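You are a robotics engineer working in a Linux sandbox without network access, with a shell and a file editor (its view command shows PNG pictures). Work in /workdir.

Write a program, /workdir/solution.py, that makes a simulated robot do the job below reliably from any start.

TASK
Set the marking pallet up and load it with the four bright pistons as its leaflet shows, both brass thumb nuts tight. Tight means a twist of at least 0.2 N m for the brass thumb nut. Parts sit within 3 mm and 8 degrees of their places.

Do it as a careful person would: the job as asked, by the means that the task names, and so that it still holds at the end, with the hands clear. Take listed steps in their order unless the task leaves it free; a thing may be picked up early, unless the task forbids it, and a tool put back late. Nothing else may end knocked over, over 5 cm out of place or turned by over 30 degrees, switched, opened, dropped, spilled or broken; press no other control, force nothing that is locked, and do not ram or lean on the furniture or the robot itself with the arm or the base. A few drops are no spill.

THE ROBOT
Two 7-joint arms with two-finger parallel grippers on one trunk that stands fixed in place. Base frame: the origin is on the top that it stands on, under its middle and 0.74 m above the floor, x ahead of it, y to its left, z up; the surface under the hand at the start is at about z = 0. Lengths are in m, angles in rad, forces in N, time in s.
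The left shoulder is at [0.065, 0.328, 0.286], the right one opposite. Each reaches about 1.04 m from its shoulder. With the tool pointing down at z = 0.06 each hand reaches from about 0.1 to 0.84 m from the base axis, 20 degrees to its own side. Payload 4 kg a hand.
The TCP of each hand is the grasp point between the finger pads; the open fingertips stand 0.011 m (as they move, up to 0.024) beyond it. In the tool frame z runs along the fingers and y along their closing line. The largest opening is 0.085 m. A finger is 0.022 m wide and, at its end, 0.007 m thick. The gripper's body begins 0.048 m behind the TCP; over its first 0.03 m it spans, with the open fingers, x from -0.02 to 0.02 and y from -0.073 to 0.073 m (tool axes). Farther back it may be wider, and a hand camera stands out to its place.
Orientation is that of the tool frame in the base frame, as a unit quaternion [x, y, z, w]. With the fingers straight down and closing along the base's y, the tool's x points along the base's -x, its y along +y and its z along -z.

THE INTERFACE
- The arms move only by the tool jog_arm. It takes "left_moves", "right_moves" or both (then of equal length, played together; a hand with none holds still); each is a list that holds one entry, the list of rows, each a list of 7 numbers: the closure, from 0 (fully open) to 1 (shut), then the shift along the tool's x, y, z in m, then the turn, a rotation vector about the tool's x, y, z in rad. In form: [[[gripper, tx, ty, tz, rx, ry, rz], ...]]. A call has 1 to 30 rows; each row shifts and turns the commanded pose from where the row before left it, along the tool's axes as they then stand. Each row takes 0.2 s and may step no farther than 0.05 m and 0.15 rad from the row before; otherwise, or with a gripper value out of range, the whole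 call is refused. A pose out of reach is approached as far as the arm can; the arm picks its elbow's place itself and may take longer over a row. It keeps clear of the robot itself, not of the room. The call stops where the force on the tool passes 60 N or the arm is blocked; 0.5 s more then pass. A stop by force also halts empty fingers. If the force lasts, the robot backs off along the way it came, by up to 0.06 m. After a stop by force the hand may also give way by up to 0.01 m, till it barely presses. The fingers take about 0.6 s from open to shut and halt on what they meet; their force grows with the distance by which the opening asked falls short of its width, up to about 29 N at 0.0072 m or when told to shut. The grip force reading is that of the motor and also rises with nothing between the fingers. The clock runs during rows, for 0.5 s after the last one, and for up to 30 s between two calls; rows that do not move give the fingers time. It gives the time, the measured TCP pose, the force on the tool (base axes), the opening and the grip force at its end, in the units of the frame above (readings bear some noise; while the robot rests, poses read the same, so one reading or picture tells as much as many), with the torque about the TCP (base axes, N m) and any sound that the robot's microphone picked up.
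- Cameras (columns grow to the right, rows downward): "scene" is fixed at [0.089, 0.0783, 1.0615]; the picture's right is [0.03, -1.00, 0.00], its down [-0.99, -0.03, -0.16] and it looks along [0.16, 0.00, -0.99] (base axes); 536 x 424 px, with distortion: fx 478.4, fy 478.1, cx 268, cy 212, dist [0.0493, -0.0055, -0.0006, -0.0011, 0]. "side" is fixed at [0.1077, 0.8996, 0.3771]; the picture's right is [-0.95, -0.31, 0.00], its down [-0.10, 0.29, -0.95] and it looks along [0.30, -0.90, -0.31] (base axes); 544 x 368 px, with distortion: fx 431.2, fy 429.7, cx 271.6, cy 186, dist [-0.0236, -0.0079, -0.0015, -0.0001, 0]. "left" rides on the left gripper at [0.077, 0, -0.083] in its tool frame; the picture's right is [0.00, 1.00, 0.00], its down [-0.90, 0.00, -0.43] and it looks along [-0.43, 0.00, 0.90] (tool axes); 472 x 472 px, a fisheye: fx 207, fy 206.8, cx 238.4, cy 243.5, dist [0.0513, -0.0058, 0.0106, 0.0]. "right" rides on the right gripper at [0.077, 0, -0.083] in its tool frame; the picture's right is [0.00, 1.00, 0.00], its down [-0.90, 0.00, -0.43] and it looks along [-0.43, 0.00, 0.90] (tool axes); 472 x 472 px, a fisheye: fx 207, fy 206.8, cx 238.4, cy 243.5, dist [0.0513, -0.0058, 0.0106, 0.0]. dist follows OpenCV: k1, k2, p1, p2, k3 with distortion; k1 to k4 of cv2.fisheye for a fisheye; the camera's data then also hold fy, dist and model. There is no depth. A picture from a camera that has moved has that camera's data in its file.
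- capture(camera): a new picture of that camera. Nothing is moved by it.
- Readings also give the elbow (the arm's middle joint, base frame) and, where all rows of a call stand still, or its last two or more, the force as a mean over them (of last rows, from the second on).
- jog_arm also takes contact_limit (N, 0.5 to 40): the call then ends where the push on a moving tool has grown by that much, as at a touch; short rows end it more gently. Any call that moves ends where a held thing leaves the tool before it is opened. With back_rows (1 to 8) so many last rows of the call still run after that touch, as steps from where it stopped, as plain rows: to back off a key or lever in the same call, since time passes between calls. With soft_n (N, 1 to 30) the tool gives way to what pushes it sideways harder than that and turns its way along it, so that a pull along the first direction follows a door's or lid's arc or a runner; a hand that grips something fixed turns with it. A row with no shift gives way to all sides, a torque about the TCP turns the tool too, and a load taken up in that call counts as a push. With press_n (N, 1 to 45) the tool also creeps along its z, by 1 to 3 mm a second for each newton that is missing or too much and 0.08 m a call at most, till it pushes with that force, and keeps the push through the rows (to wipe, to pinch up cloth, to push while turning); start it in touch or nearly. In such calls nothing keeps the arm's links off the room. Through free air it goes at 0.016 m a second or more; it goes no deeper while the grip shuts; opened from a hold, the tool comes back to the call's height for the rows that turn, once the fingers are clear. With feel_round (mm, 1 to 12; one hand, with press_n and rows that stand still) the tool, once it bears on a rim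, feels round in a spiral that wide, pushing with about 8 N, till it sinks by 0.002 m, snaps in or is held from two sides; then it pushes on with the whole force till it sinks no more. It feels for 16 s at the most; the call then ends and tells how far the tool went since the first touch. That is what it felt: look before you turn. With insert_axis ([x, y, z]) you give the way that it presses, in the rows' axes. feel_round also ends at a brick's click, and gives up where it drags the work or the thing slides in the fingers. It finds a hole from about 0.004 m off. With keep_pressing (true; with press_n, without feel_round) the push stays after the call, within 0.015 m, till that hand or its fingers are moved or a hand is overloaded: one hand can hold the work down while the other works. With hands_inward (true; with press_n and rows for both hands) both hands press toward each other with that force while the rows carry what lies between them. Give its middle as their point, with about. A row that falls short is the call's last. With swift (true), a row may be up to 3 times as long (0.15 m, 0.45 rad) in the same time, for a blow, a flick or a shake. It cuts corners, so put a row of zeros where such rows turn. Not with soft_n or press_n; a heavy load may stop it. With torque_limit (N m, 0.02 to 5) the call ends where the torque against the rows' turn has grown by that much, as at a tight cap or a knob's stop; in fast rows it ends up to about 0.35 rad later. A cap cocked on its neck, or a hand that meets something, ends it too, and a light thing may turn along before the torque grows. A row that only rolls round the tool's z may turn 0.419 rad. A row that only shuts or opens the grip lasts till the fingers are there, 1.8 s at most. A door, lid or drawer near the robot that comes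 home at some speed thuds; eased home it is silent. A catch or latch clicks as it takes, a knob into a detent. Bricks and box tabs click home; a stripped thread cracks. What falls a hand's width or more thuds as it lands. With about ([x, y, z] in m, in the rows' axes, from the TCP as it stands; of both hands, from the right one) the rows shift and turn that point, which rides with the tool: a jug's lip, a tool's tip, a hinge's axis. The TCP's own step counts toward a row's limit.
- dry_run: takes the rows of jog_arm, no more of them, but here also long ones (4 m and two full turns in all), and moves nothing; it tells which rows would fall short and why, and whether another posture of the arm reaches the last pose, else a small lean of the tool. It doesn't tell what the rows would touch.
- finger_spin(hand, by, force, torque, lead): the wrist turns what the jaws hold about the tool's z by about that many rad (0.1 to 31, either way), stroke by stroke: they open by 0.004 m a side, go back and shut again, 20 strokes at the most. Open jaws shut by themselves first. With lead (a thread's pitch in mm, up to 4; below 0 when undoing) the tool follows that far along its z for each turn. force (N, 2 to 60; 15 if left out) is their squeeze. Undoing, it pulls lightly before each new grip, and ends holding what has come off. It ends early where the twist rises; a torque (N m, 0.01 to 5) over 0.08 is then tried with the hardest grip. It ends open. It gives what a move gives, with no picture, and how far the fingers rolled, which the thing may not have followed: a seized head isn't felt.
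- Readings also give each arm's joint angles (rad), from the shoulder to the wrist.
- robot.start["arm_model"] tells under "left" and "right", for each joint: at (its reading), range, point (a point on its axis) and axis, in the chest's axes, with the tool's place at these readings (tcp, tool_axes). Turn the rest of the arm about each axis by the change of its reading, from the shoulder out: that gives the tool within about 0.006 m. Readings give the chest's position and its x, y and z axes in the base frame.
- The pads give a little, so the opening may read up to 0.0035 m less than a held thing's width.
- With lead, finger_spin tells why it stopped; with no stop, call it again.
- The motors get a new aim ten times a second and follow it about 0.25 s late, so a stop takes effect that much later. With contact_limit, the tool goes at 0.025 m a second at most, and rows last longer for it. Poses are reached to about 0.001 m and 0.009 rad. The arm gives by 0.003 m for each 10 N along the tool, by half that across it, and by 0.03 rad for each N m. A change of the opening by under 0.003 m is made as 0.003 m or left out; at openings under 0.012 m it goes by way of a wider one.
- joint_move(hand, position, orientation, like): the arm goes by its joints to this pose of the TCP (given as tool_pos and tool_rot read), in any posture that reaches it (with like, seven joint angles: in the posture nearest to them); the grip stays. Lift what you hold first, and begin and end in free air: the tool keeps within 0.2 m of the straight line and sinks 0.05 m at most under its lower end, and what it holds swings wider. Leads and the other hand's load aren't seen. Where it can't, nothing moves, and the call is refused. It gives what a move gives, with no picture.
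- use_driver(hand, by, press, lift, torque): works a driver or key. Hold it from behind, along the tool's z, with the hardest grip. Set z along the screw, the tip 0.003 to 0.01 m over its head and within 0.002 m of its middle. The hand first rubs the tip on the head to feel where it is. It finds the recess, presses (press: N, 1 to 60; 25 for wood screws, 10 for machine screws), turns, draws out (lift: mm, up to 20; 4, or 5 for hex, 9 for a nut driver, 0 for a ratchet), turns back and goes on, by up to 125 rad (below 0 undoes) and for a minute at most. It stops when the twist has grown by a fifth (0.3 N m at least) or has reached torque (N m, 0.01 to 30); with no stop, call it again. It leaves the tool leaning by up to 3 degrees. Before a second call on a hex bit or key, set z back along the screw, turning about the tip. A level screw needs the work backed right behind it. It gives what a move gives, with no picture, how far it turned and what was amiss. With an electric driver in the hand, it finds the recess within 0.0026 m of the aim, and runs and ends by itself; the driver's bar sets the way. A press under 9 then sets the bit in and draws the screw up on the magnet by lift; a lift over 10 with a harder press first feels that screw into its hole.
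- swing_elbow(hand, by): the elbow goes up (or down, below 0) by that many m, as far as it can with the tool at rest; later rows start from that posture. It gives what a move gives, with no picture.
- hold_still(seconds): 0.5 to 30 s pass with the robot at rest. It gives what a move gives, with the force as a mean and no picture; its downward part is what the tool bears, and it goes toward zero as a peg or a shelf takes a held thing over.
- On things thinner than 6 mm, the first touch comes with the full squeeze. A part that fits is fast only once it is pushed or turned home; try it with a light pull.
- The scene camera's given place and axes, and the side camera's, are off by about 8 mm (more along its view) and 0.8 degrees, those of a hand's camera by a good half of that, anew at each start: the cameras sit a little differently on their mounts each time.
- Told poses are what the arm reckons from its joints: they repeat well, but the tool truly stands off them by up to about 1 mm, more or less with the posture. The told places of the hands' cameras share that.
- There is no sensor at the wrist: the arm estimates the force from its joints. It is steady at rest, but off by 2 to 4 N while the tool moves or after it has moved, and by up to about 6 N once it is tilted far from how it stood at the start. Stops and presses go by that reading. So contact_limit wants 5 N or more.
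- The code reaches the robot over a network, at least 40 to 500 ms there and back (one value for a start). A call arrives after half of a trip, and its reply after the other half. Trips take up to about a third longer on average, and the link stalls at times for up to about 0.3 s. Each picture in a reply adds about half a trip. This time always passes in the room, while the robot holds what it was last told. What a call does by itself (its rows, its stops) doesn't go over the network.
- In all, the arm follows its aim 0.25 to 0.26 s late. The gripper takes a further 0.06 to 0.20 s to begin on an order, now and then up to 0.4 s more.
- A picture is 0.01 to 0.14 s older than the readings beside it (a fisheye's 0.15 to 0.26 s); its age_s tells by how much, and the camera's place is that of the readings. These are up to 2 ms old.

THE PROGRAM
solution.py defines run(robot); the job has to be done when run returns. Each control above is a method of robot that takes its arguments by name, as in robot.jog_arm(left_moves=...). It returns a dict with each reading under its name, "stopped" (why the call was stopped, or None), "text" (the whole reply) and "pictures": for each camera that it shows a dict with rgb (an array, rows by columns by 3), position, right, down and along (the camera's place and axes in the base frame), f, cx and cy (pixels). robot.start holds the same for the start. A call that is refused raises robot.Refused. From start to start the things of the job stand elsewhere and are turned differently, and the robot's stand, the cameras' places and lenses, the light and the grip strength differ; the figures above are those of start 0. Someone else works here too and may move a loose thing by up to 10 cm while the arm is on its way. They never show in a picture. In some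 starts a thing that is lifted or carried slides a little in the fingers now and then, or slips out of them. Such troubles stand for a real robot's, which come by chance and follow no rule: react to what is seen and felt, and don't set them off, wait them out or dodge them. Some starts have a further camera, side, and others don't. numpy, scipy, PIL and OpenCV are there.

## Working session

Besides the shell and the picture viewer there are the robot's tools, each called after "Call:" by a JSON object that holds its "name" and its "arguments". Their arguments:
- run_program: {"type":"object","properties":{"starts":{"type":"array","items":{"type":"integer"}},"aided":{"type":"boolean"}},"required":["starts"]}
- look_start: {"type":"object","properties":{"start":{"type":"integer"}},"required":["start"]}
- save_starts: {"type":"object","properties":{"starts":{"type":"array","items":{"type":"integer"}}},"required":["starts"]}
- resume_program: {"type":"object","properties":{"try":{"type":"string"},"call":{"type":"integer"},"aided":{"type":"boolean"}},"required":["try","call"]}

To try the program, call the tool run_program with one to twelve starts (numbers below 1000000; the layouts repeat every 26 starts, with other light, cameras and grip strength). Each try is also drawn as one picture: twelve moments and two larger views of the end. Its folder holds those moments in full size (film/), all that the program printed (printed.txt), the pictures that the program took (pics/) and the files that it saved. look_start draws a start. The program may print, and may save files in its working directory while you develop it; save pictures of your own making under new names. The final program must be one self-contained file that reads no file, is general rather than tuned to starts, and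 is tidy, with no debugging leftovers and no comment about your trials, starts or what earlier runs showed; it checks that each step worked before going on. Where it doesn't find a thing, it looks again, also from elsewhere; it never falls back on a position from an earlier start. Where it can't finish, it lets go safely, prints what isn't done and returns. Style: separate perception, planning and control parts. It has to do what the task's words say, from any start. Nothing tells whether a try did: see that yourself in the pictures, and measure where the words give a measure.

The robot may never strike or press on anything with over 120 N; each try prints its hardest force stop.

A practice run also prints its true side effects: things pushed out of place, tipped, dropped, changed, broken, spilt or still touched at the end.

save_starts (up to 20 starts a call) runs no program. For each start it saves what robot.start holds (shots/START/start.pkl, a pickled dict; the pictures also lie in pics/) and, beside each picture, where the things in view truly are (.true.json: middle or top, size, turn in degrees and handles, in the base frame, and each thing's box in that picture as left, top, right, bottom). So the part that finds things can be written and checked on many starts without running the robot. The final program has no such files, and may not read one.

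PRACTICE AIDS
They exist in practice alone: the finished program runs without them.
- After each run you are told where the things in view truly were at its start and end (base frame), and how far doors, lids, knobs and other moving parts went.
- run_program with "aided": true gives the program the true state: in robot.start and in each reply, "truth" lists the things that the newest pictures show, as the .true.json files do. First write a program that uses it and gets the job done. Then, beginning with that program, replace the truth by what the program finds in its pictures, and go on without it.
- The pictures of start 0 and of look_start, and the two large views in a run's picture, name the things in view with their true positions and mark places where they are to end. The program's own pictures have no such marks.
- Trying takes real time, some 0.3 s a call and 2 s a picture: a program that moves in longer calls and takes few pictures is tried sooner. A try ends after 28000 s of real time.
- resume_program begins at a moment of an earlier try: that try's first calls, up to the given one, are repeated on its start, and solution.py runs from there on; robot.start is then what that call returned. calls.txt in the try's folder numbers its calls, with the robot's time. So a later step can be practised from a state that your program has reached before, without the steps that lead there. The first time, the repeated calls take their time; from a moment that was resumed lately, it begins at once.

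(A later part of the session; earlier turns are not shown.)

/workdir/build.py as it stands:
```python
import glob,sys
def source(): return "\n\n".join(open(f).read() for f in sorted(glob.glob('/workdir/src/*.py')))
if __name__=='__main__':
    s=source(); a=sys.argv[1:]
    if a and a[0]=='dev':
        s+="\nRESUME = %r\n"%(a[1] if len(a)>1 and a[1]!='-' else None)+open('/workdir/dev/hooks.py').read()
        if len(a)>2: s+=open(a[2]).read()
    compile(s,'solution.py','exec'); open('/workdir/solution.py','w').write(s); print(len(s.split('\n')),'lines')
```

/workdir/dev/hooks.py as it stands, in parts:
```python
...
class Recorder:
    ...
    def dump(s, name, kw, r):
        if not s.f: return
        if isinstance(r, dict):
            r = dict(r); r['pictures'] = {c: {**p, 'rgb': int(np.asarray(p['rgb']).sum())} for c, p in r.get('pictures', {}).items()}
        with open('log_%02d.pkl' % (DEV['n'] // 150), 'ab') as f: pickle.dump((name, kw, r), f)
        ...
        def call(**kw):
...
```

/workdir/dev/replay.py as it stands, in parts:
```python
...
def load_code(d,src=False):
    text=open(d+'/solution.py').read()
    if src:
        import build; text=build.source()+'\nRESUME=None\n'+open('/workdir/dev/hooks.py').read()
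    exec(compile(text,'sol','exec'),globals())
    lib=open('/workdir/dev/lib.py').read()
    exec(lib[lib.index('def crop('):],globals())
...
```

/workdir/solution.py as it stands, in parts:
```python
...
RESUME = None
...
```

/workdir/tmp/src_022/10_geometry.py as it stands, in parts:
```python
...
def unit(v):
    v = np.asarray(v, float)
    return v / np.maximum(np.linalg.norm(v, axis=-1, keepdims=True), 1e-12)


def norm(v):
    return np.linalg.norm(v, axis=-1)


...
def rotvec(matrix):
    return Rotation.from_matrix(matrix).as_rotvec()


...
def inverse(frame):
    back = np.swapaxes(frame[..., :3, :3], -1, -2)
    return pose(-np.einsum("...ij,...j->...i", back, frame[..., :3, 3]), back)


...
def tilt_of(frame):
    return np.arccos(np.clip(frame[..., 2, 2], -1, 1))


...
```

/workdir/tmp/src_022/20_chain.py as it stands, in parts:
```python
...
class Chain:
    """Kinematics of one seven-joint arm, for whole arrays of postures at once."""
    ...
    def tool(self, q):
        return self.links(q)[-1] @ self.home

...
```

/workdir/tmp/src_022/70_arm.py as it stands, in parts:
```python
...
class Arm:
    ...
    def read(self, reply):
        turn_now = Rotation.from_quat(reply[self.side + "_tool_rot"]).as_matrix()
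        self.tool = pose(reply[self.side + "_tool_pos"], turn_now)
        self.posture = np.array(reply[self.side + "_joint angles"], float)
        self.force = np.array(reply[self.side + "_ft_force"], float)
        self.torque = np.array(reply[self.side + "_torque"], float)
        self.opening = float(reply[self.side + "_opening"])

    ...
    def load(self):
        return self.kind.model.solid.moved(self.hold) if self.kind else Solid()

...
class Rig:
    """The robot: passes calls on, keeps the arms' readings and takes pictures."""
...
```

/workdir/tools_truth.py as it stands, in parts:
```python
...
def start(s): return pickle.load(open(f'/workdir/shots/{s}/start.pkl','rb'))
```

```bash
cd /workdir && cat > dev/refusals.py <<'EOF'
exec(open('/workdir/dev/replay.py').read())
import re
load_code('/workdir/runs/023_start9',True)
rows=[]
for d in sorted(glob.glob('/workdir/runs/02[0-9]_*')):
    log=[]
    for g in sorted(glob.glob(d+'/log_*.pkl')):
        f=open(g,'rb')
        while True:
            try: log.append(pickle.load(f))
            except Exception: break
    if not log: continue
    st=log[0][2]
    if 'arm_model' not in st: continue
    ch={s:Chain(st['arm_model'][s],st['chest position']) for s in ('left','right')}
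    last=st
    for n,(name,kw,r) in enumerate(log[1:],1):
        if name=='joint_move':
            s=kw['hand']; a=np.array(last[s+'_joint angles']); b=np.array(kw['like'])
            T=ch[s].tool(np.linspace(a,b,21))
            lean=180-np.degrees(tilt_of(T))
            p=T[:,:3,3]; u=unit(p[-1]-p[0]); dev=norm(np.cross(p-p[0],u)).max(); sink=min(p[0,2],p[-1,2])-p[:,2].min()
            rows.append((d[14:],n,isinstance(r,str),last[s+'_opening'],lean[0],lean[-1],lean.max(),dev,sink,a,b,p[0],p[-1],r if isinstance(r,str) else r['text']))
        if isinstance(r,dict) and 'left_joint angles' in r: last=r
pickle.dump(rows,open('tmp/jm.pkl','wb'))
for r in rows:
    if r[2]: print(r[0],r[1],'op %.0f lean %.0f->%.0f max %.0f dev %.2f sink %.3f'%(r[3]*1000,*r[4:9]),r[9].round(2),r[10].round(2),r[12].round(2),r[13][:30])
print(len(rows))
EOF
python3 dev/refusals.py
```

```text
020_start4 278 op 23 lean 50->59 max 59 dev 0.01 sink 0.000 [ 1.47  0.88  0.19  1.69  0.32  1.35 -1.27] [ 1.86  1.03  0.24  1.71  0.63  1.2  -2.66] [ 0.23 -0.02  0.06] it found no way there; nothing
020_start4 280 op 23 lean 50->59 max 59 dev 0.01 sink 0.000 [ 1.48  0.82  0.19  1.68  0.33  1.41 -1.25] [ 1.86  1.03  0.24  1.71  0.63  1.2  -2.66] [ 0.23 -0.02  0.06] it found no way there; nothing
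020_start4 282 op 23 lean 50->59 max 59 dev 0.01 sink 0.000 [ 1.48  0.76  0.2   1.67  0.34  1.48 -1.22] [ 1.86  1.03  0.24  1.71  0.63  1.2  -2.66] [ 0.23 -0.02  0.06] it found no way there; nothing
020_start4 291 op 23 lean 55->61 max 61 dev 0.00 sink 0.000 [ 1.72  0.91  0.07  1.75  0.71  1.26 -1.12] [ 1.86  1.05  0.24  1.69  0.63  1.22 -2.67] [ 0.22 -0.02  0.06] it found no way there; nothing
020_start4 293 op 23 lean 55->61 max 61 dev 0.00 sink 0.000 [ 1.72  0.84  0.07  1.75  0.71  1.31 -1.08] [ 1.86  1.05  0.24  1.69  0.63  1.22 -2.67] [ 0.22 -0.02  0.06] it found no way there; nothing
020_start4 295 op 23 lean 55->61 max 61 dev 0.00 sink 0.000 [ 1.71  0.78  0.06  1.75  0.7   1.36 -1.04] [ 1.86  1.05  0.24  1.69  0.63  1.22 -2.67] [ 0.22 -0.02  0.06] it found no way there; nothing
020_start4 304 op 40 lean 57->62 max 62 dev 0.00 sink 0.000 [ 1.74  0.92  0.09  1.74  0.71  1.27 -1.12] [ 1.86  1.07  0.24  1.68  0.63  1.23 -2.68] [ 0.22 -0.02  0.06] it found no way there; nothing
020_start4 306 op 40 lean 57->62 max 62 dev 0.00 sink 0.000 [ 1.73  0.86  0.08  1.74  0.7   1.32 -1.08] [ 1.86  1.07  0.24  1.68  0.63  1.23 -2.68] [ 0.22 -0.02  0.06] it found no way there; nothing
020_start4 308 op 40 lean 57->62 max 62 dev 0.00 sink 0.000 [ 1.73  0.8   0.08  1.74  0.7   1.37 -1.04] [ 1.86  1.07  0.24  1.68  0.63  1.23 -2.68] [ 0.22 -0.02  0.06] it found no way there; nothing
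020_start6 296 op 44 lean 30->26 max 30 dev 0.03 sink 0.000 [ 0.95  0.29 -0.73  2.36  0.03  1.06  2.79] [ 0.37  0.33 -0.4   2.24  0.27  1.06  0.12] [0.22 0.25 0.15] it found no way there; nothing
021_start20 91 op 22 lean 23->48 max 48 dev 0.02 sink 0.007 [ 1.13  0.51 -0.    2.12  0.05  0.91 -1.35] [ 1.7   0.68 -0.09  2.32  0.32  0.99 -0.78] [0.11 0.23 0.1 ] it found no way there; nothing
021_start20 93 op 22 lean 23->48 max 48 dev 0.02 sink 0.001 [ 1.13  0.44 -0.01  2.09  0.05  1.01 -1.34] [ 1.7   0.68 -0.09  2.32  0.32  0.99 -0.78] [0.11 0.23 0.1 ] it found no way there; nothing
021_start20 95 op 22 lean 23->48 max 48 dev 0.02 sink 0.000 [ 1.13  0.38 -0.01  2.05  0.05  1.11 -1.34] [ 1.7   0.68 -0.09  2.32  0.32  0.99 -0.78] [0.11 0.23 0.1 ] it found no way there; nothing
021_start20 97 op 22 lean 23->55 max 55 dev 0.02 sink 0.000 [ 1.13  0.32 -0.01  2.01  0.04  1.21 -1.34] [ 1.63  0.81 -0.05  2.19  0.27  1.11  2.46] [0.12 0.22 0.09] it found no way there; nothing
021_start20 99 op 22 lean 23->55 max 55 dev 0.02 sink 0.000 [ 1.13  0.27 -0.02  1.96  0.04  1.31 -1.33] [ 1.63  0.81 -0.05  2.19  0.27  1.11  2.46] [0.12 0.22 0.09] it found no way there; nothing
021_start20 101 op 22 lean 23->55 max 55 dev 0.02 sink 0.000 [ 1.13  0.22 -0.02  1.9   0.04  1.41 -1.33] [ 1.63  0.81 -0.05  2.19  0.27  1.11  2.46] [0.12 0.22 0.09] it found no way there; nothing
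021_start4 218 op 23 lean 30->40 max 40 dev 0.01 sink 0.000 [ 1.1   0.44 -0.2   2.2   0.07  1.03  0.77] [ 1.97  0.44  0.2   2.25  0.29  1.08 -0.91] [0.12 0.17 0.15] it found no way there; nothing
021_start4 220 op 23 lean 29->39 max 39 dev 0.01 sink 0.004 [ 1.09  0.36 -0.21  2.17  0.06  1.13  0.78] [ 1.95  0.4   0.18  2.24  0.29  1.13 -0.91] [0.11 0.17 0.16] it found no way there; nothing
021_start4 222 op 23 lean 29->39 max 39 dev 0.01 sink 0.001 [ 1.08  0.29 -0.22  2.13  0.04  1.24  0.79] [ 1.95  0.37  0.18  2.22  0.28  1.19 -0.9 ] [0.11 0.17 0.17] it found no way there; nothing
021_start4 224 op 23 lean 29->39 max 39 dev 0.01 sink 0.000 [ 1.07  0.23 -0.22  2.08  0.03  1.34  0.8 ] [1.94 0.34 0.17 2.19 0.28 1.24 0.67] [0.11 0.17 0.19] it found no way there; nothing
021_start4 295 op 14 lean 29->60 max 60 dev 0.01 sink 0.003 [ 1.6   0.58 -0.14  1.77  0.71  1.01  0.97] [ 1.68  0.85 -0.03  1.66  1.33  1.12 -2.43] [0.26 0.23 0.15] it found no way there; nothing
021_start4 297 op 14 lean 29->60 max 60 dev 0.01 sink 0.000 [ 1.58  0.53 -0.16  1.74  0.68  1.08  1.02] [ 1.68  0.85 -0.03  1.66  1.33  1.12 -2.43] [0.26 0.23 0.15] it found no way there; nothing
021_start4 299 op 14 lean 29->60 max 60 dev 0.01 sink 0.000 [ 1.57  0.49 -0.18  1.7   0.65  1.14  1.08] [ 1.68  0.85 -0.03  1.66  1.33  1.12 -2.43] [0.26 0.23 0.15] it found no way there; nothing
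021_start4 319 op 22 lean 37->34 max 37 dev 0.00 sink 0.000 [ 1.69  0.79 -0.27  1.77  0.93  1.09  0.58] [ 1.78  0.73 -0.07  1.8   0.8   0.94 -2.39] [0.12 0.12 0.09] it found no way there; nothing
021_start4 321 op 22 lean 37->34 max 37 dev 0.00 sink 0.000 [ 1.68  0.73 -0.29  1.75  0.9   1.14  0.64] [ 1.78  0.73 -0.07  1.8   0.8   0.94 -2.39] [0.12 0.12 0.09] it found no way there; nothing
021_start4 323 op 22 lean 37->34 max 37 dev 0.00 sink 0.000 [ 1.66  0.68 -0.31  1.73  0.87  1.2   0.7 ] [ 1.78  0.73 -0.07  1.8   0.8   0.94 -2.39] [0.12 0.12 0.09] it found no way there; nothing
021_start6 294 op 44 lean 30->26 max 30 dev 0.03 sink 0.000 [ 0.94  0.28 -0.72  2.37  0.01  1.06  2.79] [ 0.36  0.33 -0.39  2.23  0.26  1.06  0.12] [0.22 0.25 0.15] it found no way there; nothing
022_start19 155 op 14 lean 50->40 max 50 dev 0.02 sink 0.000 [-2.04  0.5   0.01  2.44 -1.04  0.96 -0.22] [-1.42  0.45 -0.42  2.22 -0.38  1.03  2.59] [0.26 0.42 0.16] it found no way there; nothing
022_start19 157 op 14 lean 50->40 max 50 dev 0.02 sink 0.000 [-2.03  0.39  0.03  2.42 -0.97  1.04 -0.34] [-1.42  0.45 -0.42  2.22 -0.38  1.03  2.59] [0.26 0.42 0.16] it found no way there; nothing
022_start19 159 op 14 lean 50->40 max 50 dev 0.02 sink 0.000 [-2.01  0.3   0.04  2.38 -0.92  1.12 -0.47] [-1.42  0.45 -0.42  2.22 -0.38  1.03  2.59] [0.26 0.42 0.16] it found no way there; nothing
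023_start25 302 op 53 lean 18->15 max 18 dev 0.01 sink 0.000 [ 1.    0.32 -0.05  2.29 -0.03  0.84 -0.01] [ 1.82  0.32 -0.1   2.32  0.21  0.75  0.28] [0.02 0.12 0.11] it found no way there; nothing
023_start25 304 op 53 lean 17->15 max 17 dev 0.01 sink 0.000 [ 1.    0.24 -0.06  2.24 -0.03  0.96 -0.01] [ 1.82  0.32 -0.1   2.32  0.21  0.75  0.28] [0.02 0.12 0.11] it found no way there; nothing
023_start25 306 op 53 lean 18->15 max 18 dev 0.01 sink 0.000 [ 0.99  0.17 -0.06  2.19 -0.03  1.08 -0.01] [ 1.82  0.32 -0.1   2.32  0.21  0.75  0.28] [0.02 0.12 0.11] it found no way there; nothing
023_start9 400 op 18 lean 40->28 max 40 dev 0.03 sink 0.000 [-0.5   0.53  0.19  2.05 -1.57 -0.32  0.99] [-1.05  0.6   0.1   1.91 -0.95  0.6   0.36] [0.39 0.72 0.1 ] it found no way there; nothing
023_start9 402 op 18 lean 40->33 max 40 dev 0.04 sink 0.000 [-0.54  0.47  0.13  2.02 -1.81 -0.36  1.26] [-1.07  0.57  0.07  1.89 -1.07  0.58  0.49] [0.41 0.74 0.14] it found no way there; nothing
023_start9 404 op 18 lean 40->38 max 43 dev 0.05 sink 0.000 [-0.61  0.4   0.05  1.98 -1.98 -0.43  1.46] [-1.1   0.54  0.03  1.88 -1.16  0.54  0.6 ] [0.43 0.77 0.17] it found no way there; nothing
023_start9 406 op 18 lean 40->41 max 44 dev 0.05 sink 0.000 [-0.66  0.35 -0.02  1.93 -2.12 -0.5   1.63] [-1.25  0.46 -0.    1.98 -1.33  0.42  0.64] [0.35 0.82 0.19] it found no way there; nothing
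023_start9 408 op 18 lean 40->44 max 48 dev 0.05 sink 0.000 [-0.71  0.31 -0.08  1.88 -2.23 -0.57  1.77] [-1.28  0.44 -0.03  1.95 -1.38  0.38  0.71] [0.35 0.84 0.22] it found no way there; nothing
023_start9 409 op 18 lean 40->44 max 48 dev 0.05 sink 0.000 [-0.71  0.31 -0.08  1.88 -2.23 -0.57  1.77] [-1.28  0.44 -0.03  1.95 -1.38  0.38  0.71] [0.35 0.84 0.22] it found no way there; nothing
023_start9 410 op 18 lean 40->40 max 44 dev 0.05 sink 0.000 [-0.71  0.31 -0.08  1.88 -2.23 -0.57  1.77] [-1.39  0.38 -0.01  2.11 -1.51  0.28  0.73] [0.24 0.83 0.19] it found no way there; nothing
023_start9 411 op 18 lean 40->40 max 44 dev 0.05 sink 0.000 [-0.71  0.31 -0.08  1.88 -2.23 -0.57  1.77] [-1.39  0.38 -0.01  2.11 -1.51  0.28  0.73] [0.24 0.83 0.19] it found no way there; nothing
023_start9 412 op 18 lean 40->40 max 44 dev 0.05 sink 0.000 [-0.71  0.31 -0.08  1.88 -2.23 -0.57  1.77] [-1.39  0.38 -0.01  2.11 -1.51  0.28  0.73] [0.24 0.83 0.19] it found no way there; nothing
023_start9 413 op 18 lean 40->52 max 52 dev 0.02 sink 0.000 [-0.71  0.31 -0.08  1.88 -2.23 -0.57  1.77] [-0.92  0.45 -0.05  1.79 -1.53  0.17  1.14] [0.53 0.8  0.28] it found no way there; nothing
023_start9 414 op 18 lean 40->52 max 52 dev 0.02 sink 0.000 [-0.71  0.31 -0.08  1.88 -2.23 -0.57  1.77] [-0.92  0.45 -0.05  1.79 -1.53  0.17  1.14] [0.53 0.8  0.28] it found no way there; nothing
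023_start9 415 op 18 lean 40->52 max 52 dev 0.02 sink 0.000 [-0.71  0.31 -0.08  1.88 -2.23 -0.57  1.77] [-0.92  0.45 -0.05  1.79 -1.53  0.17  1.14] [0.53 0.8  0.28] it found no way there; nothing
023_start9 436 op 18 lean 41->28 max 41 dev 0.04 sink 0.000 [-0.99  0.45  0.08  2.25 -1.85 -0.67  0.71] [-1.36  0.54  0.05  2.07 -1.14  0.38  0.19] [0.24 0.79 0.1 ] it found no way there; nothing
023_start9 438 op 18 lean 41->31 max 41 dev 0.04 sink 0.000 [-1.01  0.37  0.06  2.22 -1.96 -0.72  0.87] [-1.37  0.5   0.04  2.05 -1.2   0.36  0.27] [0.25 0.81 0.13] it found no way there; nothing
023_start9 440 op 18 lean 41->38 max 41 dev 0.02 sink 0.000 [-1.02  0.3   0.04  2.17 -2.07 -0.78  1.01] [-1.26  0.41  0.03  2.08 -1.52 -0.04  0.57] [0.2  0.86 0.18] it found no way there; nothing
023_start9 442 op 18 lean 41->35 max 41 dev 0.04 sink 0.000 [-1.03  0.23  0.02  2.13 -2.15 -0.84  1.14] [-1.5   0.37  0.03  2.15 -1.4   0.2   0.4 ] [0.14 0.83 0.17] it found no way there; nothing
023_start9 444 op 18 lean 41->38 max 44 dev 0.05 sink 0.000 [-1.04  0.18  0.02  2.07 -2.23 -0.9   1.25] [-1.5   0.34  0.03  2.12 -1.44  0.16  0.45] [0.13 0.85 0.19] it found no way there; nothing
023_start9 445 op 18 lean 41->38 max 44 dev 0.05 sink 0.000 [-1.04  0.18  0.02  2.07 -2.23 -0.9   1.25] [-1.5   0.34  0.03  2.12 -1.44  0.16  0.45] [0.13 0.85 0.19] it found no way there; nothing
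023_start9 446 op 18 lean 41->48 max 49 dev 0.03 sink 0.000 [-1.04  0.18  0.02  2.07 -2.23 -0.9   1.25] [-1.18  0.36  0.01  1.94 -1.56 -0.07  0.77] [0.27 0.91 0.27] it found no way there; nothing
023_start9 447 op 18 lean 41->48 max 49 dev 0.03 sink 0.000 [-1.04  0.18  0.02  2.07 -2.23 -0.9   1.25] [-1.18  0.36  0.01  1.94 -1.56 -0.07  0.77] [0.27 0.91 0.27] it found no way there; nothing
023_start9 448 op 18 lean 41->48 max 49 dev 0.03 sink 0.000 [-1.04  0.18  0.02  2.07 -2.23 -0.9   1.25] [-1.18  0.36  0.01  1.94 -1.56 -0.07  0.77] [0.27 0.91 0.27] it found no way there; nothing
023_start9 449 op 18 lean 41->38 max 44 dev 0.05 sink 0.000 [-1.04  0.18  0.02  2.07 -2.23 -0.9   1.25] [-1.5   0.34  0.03  2.12 -1.44  0.16  0.45] [0.13 0.85 0.19] it found no way there; nothing
023_start9 450 op 18 lean 41->38 max 44 dev 0.05 sink 0.000 [-1.04  0.18  0.02  2.07 -2.23 -0.9   1.25] [-1.5   0.34  0.03  2.12 -1.44  0.16  0.45] [0.13 0.85 0.19] it found no way there; nothing
023_start9 451 op 18 lean 41->38 max 44 dev 0.05 sink 0.000 [-1.04  0.18  0.02  2.07 -2.23 -0.9   1.25] [-1.5   0.34  0.03  2.12 -1.44  0.16  0.45] [0.13 0.85 0.19] it found no way there; nothing
023_start9 452 op 18 lean 41->43 max 44 dev 0.06 sink 0.000 [-1.04  0.18  0.02  2.07 -2.23 -0.9   1.25] [-1.    0.39  0.03  2.   -1.61  0.12  0.3 ] [0.39 0.81 0.22] it found no way there; nothing
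023_start9 453 op 18 lean 41->43 max 44 dev 0.06 sink 0.000 [-1.04  0.18  0.02  2.07 -2.23 -0.9   1.25] [-1.    0.39  0.03  2.   -1.61  0.12  0.3 ] [0.39 0.81 0.22] it found no way there; nothing
023_start9 454 op 18 lean 41->43 max 44 dev 0.06 sink 0.000 [-1.04  0.18  0.02  2.07 -2.23 -0.9   1.25] [-1.    0.39  0.03  2.   -1.61  0.12  0.3 ] [0.39 0.81 0.22] it found no way there; nothing
023_start9 455 op 18 lean 41->47 max 47 dev 0.06 sink 0.000 [-1.04  0.18  0.02  2.07 -2.23 -0.9   1.25] [-1.1   0.44  0.02  1.9  -1.53  0.19  0.29] [0.38 0.86 0.24] it found no way there; nothing
023_start9 456 op 18 lean 41->47 max 47 dev 0.06 sink 0.000 [-1.04  0.18  0.02  2.07 -2.23 -0.9   1.25] [-1.1   0.44  0.02  1.9  -1.53  0.19  0.29] [0.38 0.86 0.24] it found no way there; nothing
023_start9 457 op 18 lean 41->47 max 47 dev 0.06 sink 0.000 [-1.04  0.18  0.02  2.07 -2.23 -0.9   1.25] [-1.1   0.44  0.02  1.9  -1.53  0.19  0.29] [0.38 0.86 0.24] it found no way there; nothing
023_start9 458 op 18 lean 41->41 max 42 dev 0.02 sink 0.000 [-1.04  0.18  0.02  2.07 -2.23 -0.9   1.25] [-1.49  0.37  0.03  2.06 -1.66  0.08  0.32] [0.12 0.89 0.21] it found no way there; nothing
023_start9 459 op 18 lean 41->41 max 42 dev 0.02 sink 0.000 [-1.04  0.18  0.02  2.07 -2.23 -0.9   1.25] [-1.49  0.37  0.03  2.06 -1.66  0.08  0.32] [0.12 0.89 0.21] it found no way there; nothing
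023_start9 460 op 18 lean 41->41 max 42 dev 0.02 sink 0.000 [-1.04  0.18  0.02  2.07 -2.23 -0.9   1.25] [-1.49  0.37  0.03  2.06 -1.66  0.08  0.32] [0.12 0.89 0.21] it found no way there; nothing
023_start9 462 op 18 lean 49->47 max 51 dev 0.05 sink 0.000 [-1.    0.39 -0.    1.87 -1.77 -0.12  0.68] [-0.93  0.59  0.01  1.68 -1.2   0.69 -0.02] [0.57 0.71 0.22] it found no way there; nothing
023_start9 463 op 18 lean 49->48 max 51 dev 0.04 sink 0.000 [-1.    0.39 -0.    1.87 -1.77 -0.12  0.68] [-0.94  0.59  0.    1.68 -1.22  0.68  0.01] [0.57 0.72 0.23] it found no way there; nothing
023_start9 464 op 18 lean 49->48 max 51 dev 0.04 sink 0.000 [-1.    0.39 -0.    1.87 -1.77 -0.12  0.68] [-0.94  0.59  0.    1.68 -1.22  0.68  0.01] [0.57 0.72 0.23] it found no way there; nothing
1872
```

```bash
cd /workdir && cat > tmp/a.py <<'EOF'
import pickle, numpy as np
np.set_printoptions(precision=2, suppress=True, linewidth=200)
rows=pickle.load(open('tmp/jm.pkl','rb'))
st=pickle.load(open('shots/0/start.pkl','rb')); print(st['arm_model']['left']['range'])
for r in rows:
    a,b=r[9],r[10]
    if not r[2] and (min(a[5],b[5])<0.35): print(r[0],r[1],'op %.0f lean %.0f->%.0f max %.0f dev %.2f sink %.3f'%(r[3]*1000,*r[4:9]),a,b,r[12])
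ok=[r for r in rows if not r[2]]
for j in range(7): print(j, min(r[10][j] for r in ok), max(r[10][j] for r in ok), sum(r[9][j]*r[10][j]<0 for r in ok))
EOF
python3 tmp/a.py
```

```text
[[-3.05433, 3.05433], [-2.19911, 2.19911], [-3.05433, 3.05433], [0.03491, 2.53073], [-3.05433, 3.05433], [-2.04204, 2.04204], [-3.05433, 3.05433]]
021_start25 654 op 22 lean 13->46 max 46 dev 0.03 sink 0.000 [ 0.42  0.24  0.31  2.03 -0.16  0.66  0.11] [ 0.48  0.21  0.36  2.07 -1.02  0.16  0.56] [0.6  0.22 0.28]
021_start25 655 op 22 lean 46->49 max 52 dev 0.03 sink 0.000 [ 0.45  0.2   0.33  2.06 -0.99  0.16  0.52] [ 0.54  0.17  0.41  2.1  -1.88 -0.33  1.01] [0.59 0.35 0.3 ]
021_start25 656 op 22 lean 49->59 max 59 dev 0.03 sink 0.000 [ 0.47  0.17  0.33  2.1  -1.86 -0.35  0.99] [ 0.17  0.86 -0.07  2.22 -1.75 -1.09  0.05] [0.41 0.52 0.09]
021_start25 663 op 32 lean 53->64 max 64 dev 0.04 sink 0.000 [ 0.12  0.78 -0.07  2.2  -1.8  -1.01  0.21] [-0.32  0.7   0.51  2.22 -1.43 -0.74  0.3 ] [0.22 0.81 0.18]
021_start25 664 op 32 lean 64->28 max 64 dev 0.04 sink 0.000 [-0.3   0.7   0.54  2.22 -1.43 -0.73  0.3 ] [-0.51  0.64  0.28  1.95 -0.78  0.13 -0.23] [0.47 0.71 0.09]
021_start25 665 op 32 lean 27->8 max 27 dev 0.04 sink 0.000 [-0.52  0.64  0.27  1.94 -0.71  0.13 -0.3 ] [-0.73  0.57  0.01  1.68 -0.13  0.99 -0.76] [0.41 0.6  0.14]
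021_start4 196 op 40 lean 10->29 max 29 dev 0.04 sink 0.006 [-0.31  0.69  0.02  1.55  0.21  0.92 -2.23] [-0.68  0.53 -0.28  2.24  1.01 -0.11 -0.53] [0.5  0.47 0.09]
021_start4 205 op 14 lean 27->7 max 27 dev 0.02 sink 0.006 [-1.04  0.57 -0.86  2.05  0.81  0.33 -0.31] [-0.41  0.44 -0.72  2.06  0.25  0.76  1.14] [0.4  0.25 0.14]
021_start6 313 op 32 lean 19->34 max 34 dev 0.02 sink 0.000 [-0.88  0.73  0.12  1.58 -0.58  0.8   0.99] [-0.67  0.53  0.31  2.01 -0.95  0.05 -0.5 ] [0.39 0.79 0.14]
021_start6 314 op 32 lean 34->40 max 40 dev 0.05 sink 0.001 [-0.65  0.53  0.33  2.01 -1.01  0.06 -0.43] [-0.22  0.5  -0.03  2.3  -1.77 -0.71 -2.62] [0.36 0.59 0.12]
021_start6 321 op 32 lean 40->24 max 40 dev 0.01 sink 0.000 [-0.17  0.5   0.03  2.29 -1.81 -0.69 -2.6 ] [-0.31  0.38  0.2   2.46 -1.2  -0.14 -1.68] [0.35 0.55 0.09]
021_start6 322 op 32 lean 24->17 max 24 dev 0.01 sink 0.000 [-0.31  0.38  0.19  2.46 -1.21 -0.15 -1.68] [-0.48  0.41  0.1   2.2  -0.6   0.3  -1.44] [0.43 0.51 0.1 ]
021_start6 323 op 32 lean 17->0 max 17 dev 0.00 sink 0.000 [-0.45  0.41  0.13  2.2  -0.64  0.31 -1.4 ] [-0.64  0.45  0.    1.94 -0.    0.76 -1.19] [0.38 0.57 0.13]
022_start4 247 op 40 lean 17->30 max 30 dev 0.03 sink 0.003 [-0.4   0.63  0.02  1.63  0.36  0.8   0.04] [-0.68  0.53 -0.22  2.27  0.95 -0.17  2.69] [0.49 0.48 0.09]
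022_start4 254 op 23 lean 30->12 max 30 dev 0.04 sink 0.000 [-0.63  0.53 -0.14  2.26  1.18 -0.22  2.5 ] [-0.48  0.45 -0.06  1.88  0.27  0.67  1.15] [0.46 0.56 0.15]
022_start6 302 op 53 lean 30->40 max 40 dev 0.06 sink 0.015 [-0.74  0.32  0.05  2.18 -0.14  1.15 -0.14] [-0.53  0.26 -0.05  2.15 -1.17  0.1  -1.08] [0.53 0.54 0.22]
022_start6 303 op 53 lean 40->40 max 47 dev 0.06 sink 0.000 [-0.5   0.26 -0.01  2.15 -1.17  0.12 -1.08] [-0.32  0.19 -0.15  2.12 -2.2  -0.95 -2.02] [0.36 0.59 0.25]
022_start6 304 op 53 lean 40->40 max 42 dev 0.01 sink 0.000 [-0.28  0.19 -0.1   2.13 -2.21 -0.95 -2.02] [-0.22  0.51 -0.03  2.3  -1.79 -0.72 -2.62] [0.36 0.59 0.12]
022_start6 312 op 6 lean 40->32 max 40 dev 0.03 sink 0.000 [-0.3   0.39  0.04  2.22 -1.92 -0.69 -2.3 ] [-0.6   0.32  0.06  2.25 -1.27  0.05 -1.55] [0.44 0.61 0.16]
022_start6 313 op 6 lean 32->23 max 32 dev 0.02 sink 0.003 [-0.62  0.32  0.04  2.25 -1.28  0.04 -1.54] [-0.91  0.25  0.08  2.29 -0.61  0.79 -0.8 ] [0.31 0.48 0.15]
023_start5 110 op 29 lean 40->40 max 40 dev 0.01 sink 0.000 [ 0.63  0.58  1.3   2.02 -1.    0.39  0.48] [ 0.19  0.51  0.61  2.1  -1.28 -0.05  0.77] [0.55 0.56 0.17]
023_start5 121 op 39 lean 39->38 max 41 dev 0.00 sink 0.000 [ 0.03  0.47  0.39  2.07 -1.76 -0.14  1.29] [ 0.06  0.51  0.6   1.93 -1.21  0.26  0.36] [0.61 0.56 0.19]
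023_start5 122 op 39 lean 38->23 max 38 dev 0.03 sink 0.000 [ 0.06  0.51  0.6   1.94 -1.21  0.26  0.38] [-0.7   0.69  0.04  1.61 -0.57  0.85 -1.22] [0.53 0.59 0.11]
023_start9 390 op 26 lean 0->26 max 26 dev 0.02 sink 0.000 [-0.73  0.28 -0.04  2.    0.01  0.86  1.28] [-0.63  0.44  0.01  2.09 -0.58  0.2   0.89] [0.48 0.59 0.13]
023_start9 391 op 26 lean 26->40 max 40 dev 0.03 sink 0.000 [-0.62  0.44  0.01  2.09 -0.59  0.2   0.89] [-0.52  0.6   0.06  2.19 -1.17 -0.46  0.5 ] [0.41 0.71 0.1 ]
023_start9 416 op 18 lean 40->40 max 40 dev 0.03 sink 0.000 [-0.71  0.31 -0.08  1.88 -2.23 -0.57  1.77] [-1.03  0.45  0.04  2.23 -1.87 -0.69  0.73] [0.08 0.75 0.15]
023_start9 427 op 27 lean 40->40 max 40 dev 0.00 sink 0.000 [-0.97  0.45  0.11  2.24 -1.87 -0.66  0.73] [-0.94  0.63 -0.02  2.31 -1.68 -0.7   0.32] [0.11 0.72 0.08]
023_start9 461 op 18 lean 41->50 max 50 dev 0.04 sink 0.000 [-1.04  0.18  0.02  2.07 -2.23 -0.9   1.25] [-0.99  0.39  0.01  1.88 -1.71 -0.11  0.62] [0.38 0.88 0.28]
023_start9 471 op 26 lean 50->34 max 50 dev 0.01 sink 0.000 [-1.32  0.82 -0.47  2.01 -0.57 -0.65 -0.35] [-1.19  1.01 -0.24  1.25 -0.29  0.41 -0.79] [0.49 0.94 0.06]
023_start9 629 op 85 lean 0->25 max 25 dev 0.01 sink 0.000 [ 0.24  0.36  0.02  2.27 -0.02  0.51 -1.78] [ 0.29  0.38 -0.22  2.33 -1.    0.03 -1.88] [0.41 0.12 0.12]
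023_start9 630 op 85 lean 25->18 max 27 dev 0.01 sink 0.000 [ 0.29  0.38 -0.21  2.33 -0.88  0.04 -2.  ] [ 0.33  0.39 -0.46  2.39 -1.98 -0.46 -1.98] [0.35 0.18 0.1 ]
023_start9 633 op 26 lean 18->28 max 29 dev 0.03 sink 0.000 [ 0.34  0.38 -0.44  2.4  -1.99 -0.44 -1.98] [ 0.42  0.32 -0.22  2.31 -1.    0.11 -1.24] [0.38 0.05 0.14]
023_start9 634 op 26 lean 28->0 max 28 dev 0.02 sink 0.004 [ 0.43  0.32 -0.22  2.3  -0.94  0.12 -1.29] [ 0.5   0.25  0.    2.22 -0.    0.67 -0.5 ] [0.32 0.18 0.14]
0 -2.9581192856212684 2.9914105173523455 374
1 -0.17542879297227687 1.2471792010102913 37
2 -1.8943585680399775 1.7983719624372618 634
3 0.301016354868452 2.4888960618431746 0
4 -2.204280002900117 1.3005034295091378 635
5 -1.0903929159959533 1.803043444032633 15
6 -2.909677325373712 2.8919464500739753 486
```

```bash
cd /workdir && cat > tmp/a.py <<'EOF'
exec(open('/workdir/dev/replay.py').read())
load_code('/workdir/runs/023_start9',True)
rows=pickle.load(open('tmp/jm.pkl','rb'))
st=pickle.load(open('shots/0/start.pkl','rb')); ch=Chain(st['arm_model']['left'],st['chest position'])
out=[]
for r in rows:
    a,b=r[9],r[10]
    T=ch.tool(np.linspace(a,b,21)); g=T[:,2,:3]
    tip=np.degrees(np.arccos(np.clip(g@g[0],-1,1)))
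    out.append((tip.max(),tip[-1],r))
out.sort(key=lambda o:-o[0])
for m,e,r in out[:125]:
    print('%s %-12s %4d op %2.0f tip max %.0f end %.0f lean %.0f->%.0f'%('REF' if r[2] else 'ok ',r[0],r[1],r[3]*1000,m,e,r[4],r[5]))
print([ (round(m),r[0],r[1]) for m,e,r in out[125:] if r[2]])
EOF
python3 tmp/a.py | awk '{printf "%s%s", $0, (NR%2? "   |   " : "\n")}'
```

```text
ok  020_start4    277 op 23 tip max 95 end 95 lean 45->50   |   ok  021_start25   187 op 14 tip max 91 end 91 lean 31->59
REF 022_start19   155 op 14 tip max 91 end 90 lean 50->40   |   REF 022_start19   157 op 14 tip max 90 end 90 lean 50->40
REF 022_start19   159 op 14 tip max 90 end 90 lean 50->40   |   ok  023_start25   185 op 14 tip max 90 end 90 lean 30->60
ok  022_start4    292 op 14 tip max 89 end 89 lean 39->50   |   REF 021_start4    295 op 14 tip max 89 end 89 lean 29->60
REF 021_start4    297 op 14 tip max 89 end 89 lean 29->60   |   REF 021_start4    299 op 14 tip max 89 end 89 lean 29->60
REF 020_start4    306 op 40 tip max 76 end 76 lean 57->62   |   REF 020_start4    308 op 40 tip max 76 end 76 lean 57->62
REF 020_start4    304 op 40 tip max 76 end 76 lean 57->62   |   REF 020_start4    291 op 23 tip max 75 end 75 lean 55->61
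REF 020_start4    295 op 23 tip max 75 end 75 lean 55->61   |   REF 020_start4    293 op 23 tip max 75 end 75 lean 55->61
REF 021_start20   101 op 22 tip max 74 end 73 lean 23->55   |   REF 021_start20    97 op 22 tip max 74 end 73 lean 23->55
REF 021_start20    99 op 22 tip max 74 end 73 lean 23->55   |   ok  021_start25   222 op 22 tip max 73 end 68 lean 60->8
REF 021_start4    321 op 22 tip max 71 end 71 lean 37->34   |   REF 021_start4    323 op 22 tip max 71 end 71 lean 37->34
REF 021_start4    319 op 22 tip max 71 end 71 lean 37->34   |   ok  020_start4    284 op 23 tip max 70 end 70 lean 50->49
ok  020_start4    303 op 40 tip max 69 end 69 lean 51->57   |   ok  020_start4    290 op 23 tip max 68 end 68 lean 51->56
ok  020_start4    297 op 23 tip max 68 end 68 lean 55->51   |   REF 020_start4    282 op 23 tip max 66 end 66 lean 50->59
REF 020_start4    278 op 23 tip max 66 end 66 lean 50->59   |   REF 020_start4    280 op 23 tip max 66 end 66 lean 50->59
ok  020_start4    276 op 23 tip max 65 end 65 lean 52->45   |   ok  022_start19   161 op 14 tip max 63 end 63 lean 50->45
ok  021_start6    286 op 70 tip max 60 end 60 lean 30->30   |   ok  020_start6    288 op 70 tip max 60 end 60 lean 30->30
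ok  021_start6    314 op 32 tip max 59 end 59 lean 34->40   |   REF 021_start4    218 op 23 tip max 59 end 59 lean 30->40
REF 021_start4    222 op 23 tip max 59 end 59 lean 29->39   |   REF 021_start4    220 op 23 tip max 59 end 59 lean 29->39
ok  020_start4    127 op 22 tip max 59 end 59 lean 59->0   |   ok  021_start25   786 op 14 tip max 58 end 58 lean 34->60
ok  023_start9    591 op 85 tip max 57 end 57 lean 30->27   |   ok  022_start4    308 op 23 tip max 57 end 52 lean 52->0
ok  022_start19   162 op 14 tip max 57 end 57 lean 45->40   |   ok  020_start6    299 op 44 tip max 56 end 56 lean 26->30
REF 020_start6    296 op 44 tip max 56 end 56 lean 30->26   |   ok  021_start6    297 op 44 tip max 56 end 56 lean 26->30
REF 021_start6    294 op 44 tip max 56 end 56 lean 30->26   |   ok  020_start6    298 op 44 tip max 55 end 55 lean 30->26
ok  021_start6    296 op 44 tip max 55 end 55 lean 30->26   |   ok  021_start6    309 op 53 tip max 55 end 6 lean 30->32
ok  023_start5    122 op 39 tip max 55 end 55 lean 38->23   |   ok  020_start4    269 op 23 tip max 55 end 55 lean 3->52
ok  023_start25   201 op 23 tip max 54 end 54 lean 63->10   |   ok  022_start13    50 op 15 tip max 54 end 54 lean 30->24
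ok  022_start19   176 op 23 tip max 54 end 39 lean 39->0   |   REF 023_start9    455 op 18 tip max 53 end 53 lean 41->47
REF 023_start9    456 op 18 tip max 53 end 53 lean 41->47   |   REF 023_start9    457 op 18 tip max 53 end 53 lean 41->47
ok  023_start9    733 op 85 tip max 53 end 52 lean 30->22   |   ok  021_start4    217 op 23 tip max 52 end 52 lean 28->30
REF 023_start9    452 op 18 tip max 52 end 52 lean 41->43   |   REF 023_start9    453 op 18 tip max 52 end 52 lean 41->43
REF 023_start9    454 op 18 tip max 52 end 52 lean 41->43   |   ok  022_start4    167 op 22 tip max 51 end 51 lean 51->0
REF 023_start9    458 op 18 tip max 50 end 50 lean 41->41   |   REF 023_start9    459 op 18 tip max 50 end 50 lean 41->41
REF 023_start9    460 op 18 tip max 50 end 50 lean 41->41   |   ok  021_start25   664 op 32 tip max 50 end 50 lean 64->28
ok  021_start4    118 op 22 tip max 50 end 50 lean 50->0   |   ok  021_start25   785 op 14 tip max 49 end 49 lean 31->34
REF 023_start9    436 op 18 tip max 48 end 48 lean 41->28   |   ok  023_start9    516 op 85 tip max 48 end 48 lean 30->18
ok  022_start6     29 op 85 tip max 48 end 48 lean 18->30   |   REF 023_start9    438 op 18 tip max 47 end 47 lean 41->31
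ok  020_start4    104 op 22 tip max 46 end 46 lean 29->52   |   ok  020_start4    233 op 85 tip max 46 end 46 lean 30->17
ok  020_start6     29 op 85 tip max 46 end 46 lean 17->30   |   REF 023_start9    400 op 18 tip max 46 end 46 lean 40->28
ok  022_start19   264 op 85 tip max 45 end 45 lean 15->30   |   ok  022_start6    208 op 85 tip max 45 end 45 lean 15->30
ok  022_start13   302 op 85 tip max 45 end 45 lean 15->30   |   REF 023_start9    402 op 18 tip max 44 end 44 lean 40->33
ok  022_start6    282 op 85 tip max 44 end 44 lean 19->30   |   REF 023_start9    442 op 18 tip max 43 end 43 lean 41->35
ok  023_start9    592 op 85 tip max 43 end 42 lean 27->15   |   REF 023_start9    406 op 18 tip max 42 end 42 lean 40->41
REF 023_start9    404 op 18 tip max 42 end 42 lean 40->38   |   ok  023_start9    513 op 85 tip max 42 end 42 lean 14->30
ok  023_start9    882 op 85 tip max 42 end 30 lean 30->0   |   REF 023_start9    444 op 18 tip max 41 end 41 lean 41->38
REF 023_start9    445 op 18 tip max 41 end 41 lean 41->38   |   REF 023_start9    449 op 18 tip max 41 end 41 lean 41->38
REF 023_start9    450 op 18 tip max 41 end 41 lean 41->38   |   REF 023_start9    451 op 18 tip max 41 end 41 lean 41->38
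ok  023_start5     95 op 56 tip max 41 end 41 lean 36->9   |   REF 023_start9    408 op 18 tip max 41 end 41 lean 40->44
REF 023_start9    409 op 18 tip max 41 end 41 lean 40->44   |   ok  023_start9    461 op 18 tip max 41 end 41 lean 41->50
ok  020_start4    103 op 22 tip max 41 end 41 lean 15->29   |   REF 023_start9    410 op 18 tip max 40 end 40 lean 40->40
REF 023_start9    411 op 18 tip max 40 end 40 lean 40->40   |   REF 023_start9    412 op 18 tip max 40 end 40 lean 40->40
ok  021_start25   653 op 22 tip max 40 end 40 lean 28->13   |   ok  022_start6    326 op 15 tip max 40 end 40 lean 40->0
ok  021_start2     42 op 85 tip max 40 end 40 lean 17->30   |   ok  023_start9    699 op 85 tip max 40 end 30 lean 30->0
ok  022_start4    284 op 85 tip max 40 end 40 lean 0->40   |   ok  021_start25   642 op 32 tip max 39 end 39 lean 8->47
ok  021_start14   298 op 53 tip max 38 end 38 lean 30->8   |   ok  021_start25   356 op 53 tip max 38 end 38 lean 38->0
ok  021_start20   130 op 24 tip max 38 end 38 lean 22->40   |   ok  023_start18   194 op 23 tip max 38 end 38 lean 20->40
ok  021_start18   183 op 23 tip max 38 end 38 lean 20->40   |   ok  020_start4    230 op 85 tip max 38 end 38 lean 16->30
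ok  023_start9    734 op 85 tip max 37 end 37 lean 22->15   |   ok  023_start9    778 op 26 tip max 37 end 37 lean 22->15
ok  023_start5     99 op 85 tip max 37 end 37 lean 0->37   |   ok  023_start9    775 op 85 tip max 37 end 37 lean 15->22
ok  023_start2    317 op 85 tip max 37 end 37 lean 15->22   |   REF 023_start9    462 op 18 tip max 36 end 36 lean 49->47
REF 023_start9    463 op 18 tip max 36 end 36 lean 49->48   |   REF 023_start9    464 op 18 tip max 36 end 36 lean 49->48
ok  021_start4    253 op 85 tip max 36 end 36 lean 11->29   |   ok  022_start4    247 op 40 tip max 36 end 36 lean 17->30
ok  022_start13   322 op 53 tip max 36 end 23 lean 31->8   |   [(32, '021_start20', 95), (32, '021_start20', 93), (32, '021_start20', 91), (31, '023_start9', 440), (30, '023_start9', 446), (30, '023_start9', 447), (30, '023_start9', 448), (26, '023_start9', 413), (26, '023_start9', 414), (26, '023_start9', 415), (19, '021_start4', 224), (3, '023_start25', 306), (3, '023_start25', 302), (3, '023_start25', 304)]
```

```bash
cd /workdir && cat > tmp/exp.py <<'EOF'
def run(robot):
    st = pickle.load(open(RESUME, 'rb'))
    robot.start.setdefault('arm_model', st['start']['arm_model'])
    rig = Rig(robot); arm = rig.arms[0]; arm.closure = 1.0
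    a = arm.posture.copy(); print('at', a, arm.opening)
    b = np.array([-1.05, 0.6, 0.1, 1.91, -0.95, 0.6, 0.36])
    def rows_of(qs):
        way = arm.chain.tool(qs); way[0] = arm.tool
        return [[1.0, *map(float, m[:3, 3]), *map(float, rotvec(m[:3, :3]))] for m in inverse(way[:-1]) @ way[1:]]
    def jm(q, like=True):
        T = arm.chain.tool(q)
        kw = dict(like=q.tolist()) if like else {}
        try:
            r = rig.call('joint_move', hand='left', position=T[:3, 3].tolist(), orientation=Rotation.from_matrix(T[:3, :3]).as_quat().tolist(), **kw)
            print('ok ', q, '->', arm.posture, r['stopped'], r['time']); return True
        except Trouble as e:
            print('REF', q, e); return False
    print(robot.dry_run(left_moves=[rows_of(np.linspace(a, b, 16))])['text'][:900])
    jm(b)
    for s in (0.15, 0.3, 0.45, 0.6, 0.8, 1.0): jm(a + s * (b - a))
    print('back'); jm(a)
    print('jog', arm.posture)
    r = rig.call('jog_arm', left_moves=[rows_of(np.linspace(arm.posture, b, 16))]); print(r['text'])
    print(arm.posture, b)
EOF
python3 build.py dev /workdir/runs/023_start9/state_389.pkl tmp/exp.py; sed -n 395,402p runs/023_start9/calls.txt | cut -c1-150
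```

```text
2848 lines
395 780.8 s jog_arm
396 780.9 s capture
397 782.0 s jog_arm
398 783.1 s jog_arm
399 785.1 s jog_arm
400 787.2 s jog_arm
401 789.3 s jog_arm
402 791.4 s jog_arm
```

Call:
{"name": "resume_program", "arguments": {"try": "023_start9", "call": 399}}

```text
start 9: the program ran to its end; ended at 797 s after 10 calls; force stops 0; side effects: pal sleeve1 is still touched; picture: runs/024_start9/film.png
truly, at the start (base frame, m): marking pallet middle [0.249, 0.561, 0.045], turned -3.0 degrees; blue spigot middle [0.165, 0.881, 0.017], turned 25.0 degrees; index pin middle [0.455, 0.924, 0.016], turned 19.0 degrees; wide bright piston middle [0.057, 0.487, 0.023], turned 75.0 degrees; red spigot middle [0.058, 0.757, 0.018], turned -75.0 degrees; index pin middle [0.619, 0.919, 0.016], turned -167.0 degrees; narrow bright piston middle [0.465, 0.507, 0.02], turned 129.0 degrees; red spigot middle [0.162, 0.731, 0.018], turned -135.0 degrees; index pin middle [0.473, 0.661, 0.016], turned -23.0 degrees; narrow bright piston middle [0.269, 0.331, 0.02], turned 162.0 degrees; blue spigot middle [0.612, 0.842, 0.017], turned 115.0 degrees; index pin middle [0.39, 0.923, 0.016], turned -170.0 degrees; wide bright piston middle [0.16, 0.303, 0.023], turned 175.0 degrees; spacer sleeve middle [0.438, 0.87, 0.046], turned -90.0 degrees; spacer sleeve middle [0.438, 0.822, 0.046], turned -90.0 degrees; mask plate middle [0.429, 0.274, 0.013], turned -81.0 degrees
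truly, at the end (base frame, m): marking pallet middle [0.249, 0.561, 0.045], turned -3.0 degrees; blue spigot middle [0.206, 0.512, 0.025], turned -3.0 degrees; index pin middle [0.213, 0.646, 0.024], turned -132.0 degrees; wide bright piston middle [0.207, 0.524, 0.047], turned -3.0 degrees; red spigot middle [0.212, 0.618, 0.029], turned 178.0 degrees; index pin middle [0.293, 0.641, 0.024], turned -3.0 degrees; narrow bright piston middle [0.211, 0.604, 0.051], turned -178.0 degrees; red spigot middle [0.286, 0.505, 0.029], turned -3.0 degrees; index pin middle [0.284, 0.477, 0.024], turned -107.0 degrees; narrow bright piston middle [0.286, 0.519, 0.051], turned 177.0 degrees; blue spigot middle [0.292, 0.611, 0.025], turned 177.0 degrees; index pin middle [0.204, 0.482, 0.024], turned -9.0 degrees; wide bright piston middle [0.292, 0.599, 0.047], turned 177.0 degrees; spacer sleeve middle [0.336, 0.557, 0.044], turned -108.0 degrees; spacer sleeve middle [0.404, 0.73, 0.079], turned -44.0 degrees; mask plate middle [0.429, 0.274, 0.013], turned -81.0 degrees
at [-0.497  0.532  0.194  2.047 -1.574 -0.319  0.99 ] 0.018
every row is in reach
REF [-1.05  0.6   0.1   1.91 -0.95  0.6   0.36] the robot refused joint_move: it found no way there; nothing moved
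ok  [-0.58   0.542  0.18   2.026 -1.48  -0.181  0.895] -> [-0.578  0.541  0.183  2.025 -1.513 -0.175  0.927] None 786.6
ok  [-0.663  0.552  0.166  2.006 -1.387 -0.043  0.801] -> [-0.649  0.553  0.183  2.005 -1.415 -0.031  0.826] None 787.8
ok  [-0.746  0.563  0.152  1.985 -1.293  0.095  0.706] -> [-0.766  0.562  0.12   1.983 -1.196  0.077  0.609] None 788.9
ok  [-0.829  0.573  0.138  1.965 -1.2    0.232  0.612] -> [-0.843  0.574  0.115  1.965 -1.194  0.218  0.607] None 790.0
ok  [-0.939  0.586  0.119  1.937 -1.075  0.416  0.486] -> [-0.937  0.585  0.115  1.941 -1.072  0.407  0.48 ] None 791.4
ok  [-1.05  0.6   0.1   1.91 -0.95  0.6   0.36] -> [-1.049  0.599  0.099  1.911 -0.953  0.597  0.365] None 792.7
back
REF [-0.497  0.532  0.194  2.047 -1.574 -0.319  0.99 ] the robot refused joint_move: it found no way there; nothing moved
jog [-1.049  0.599  0.099  1.911 -0.953  0.597  0.365]
time: 796.5
left_tool_pos: [0.3896, 0.7204, 0.1055]
left_tool_rot: [0.691, 0.682, 0.183, 0.157]
left_ft_force: [0.2, -4.1, -0.6]
left_torque: [0.51, -0.07, 0.59]
left_opening: 0.018
left_grip_force: 32.1
left_joint angles: [-1.052, 0.599, 0.099, 1.913, -0.955, 0.595, 0.368]
left_elbow: [0.1727, 0.539, 0.633]
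right_tool_pos: [0.308, -0.6239, 0.4975]
right_tool_rot: [0.905, -0.42, 0.064, 0.029]
right_ft_force: [2.7, 0.0, 2.0]
right_torque: [0.02, 0.51, -0.15]
right_opening: 0.0852
right_grip_force: 0.1
right_joint angles: [-0.826, 0.101, 0.059, 1.148, -0.01, 1.752, 0.012]
right_elbow: [0.0851, -0.3651, 0.7041]
left joints allow a turn about the tool's z of: [4.538, -3.665]
chest position: [0.0001, -0.0003, 0.2856]
chest axes: [[1.0, 0.0, 0.0], [0.0, 1.0, 0.0], [0.0, 0.0, 1.0]]
[-1.052  0.599  0.099  1.913 -0.955  0.595  0.368] [-1.05  0.6   0.1   1.91 -0.95  0.6   0.36]
```

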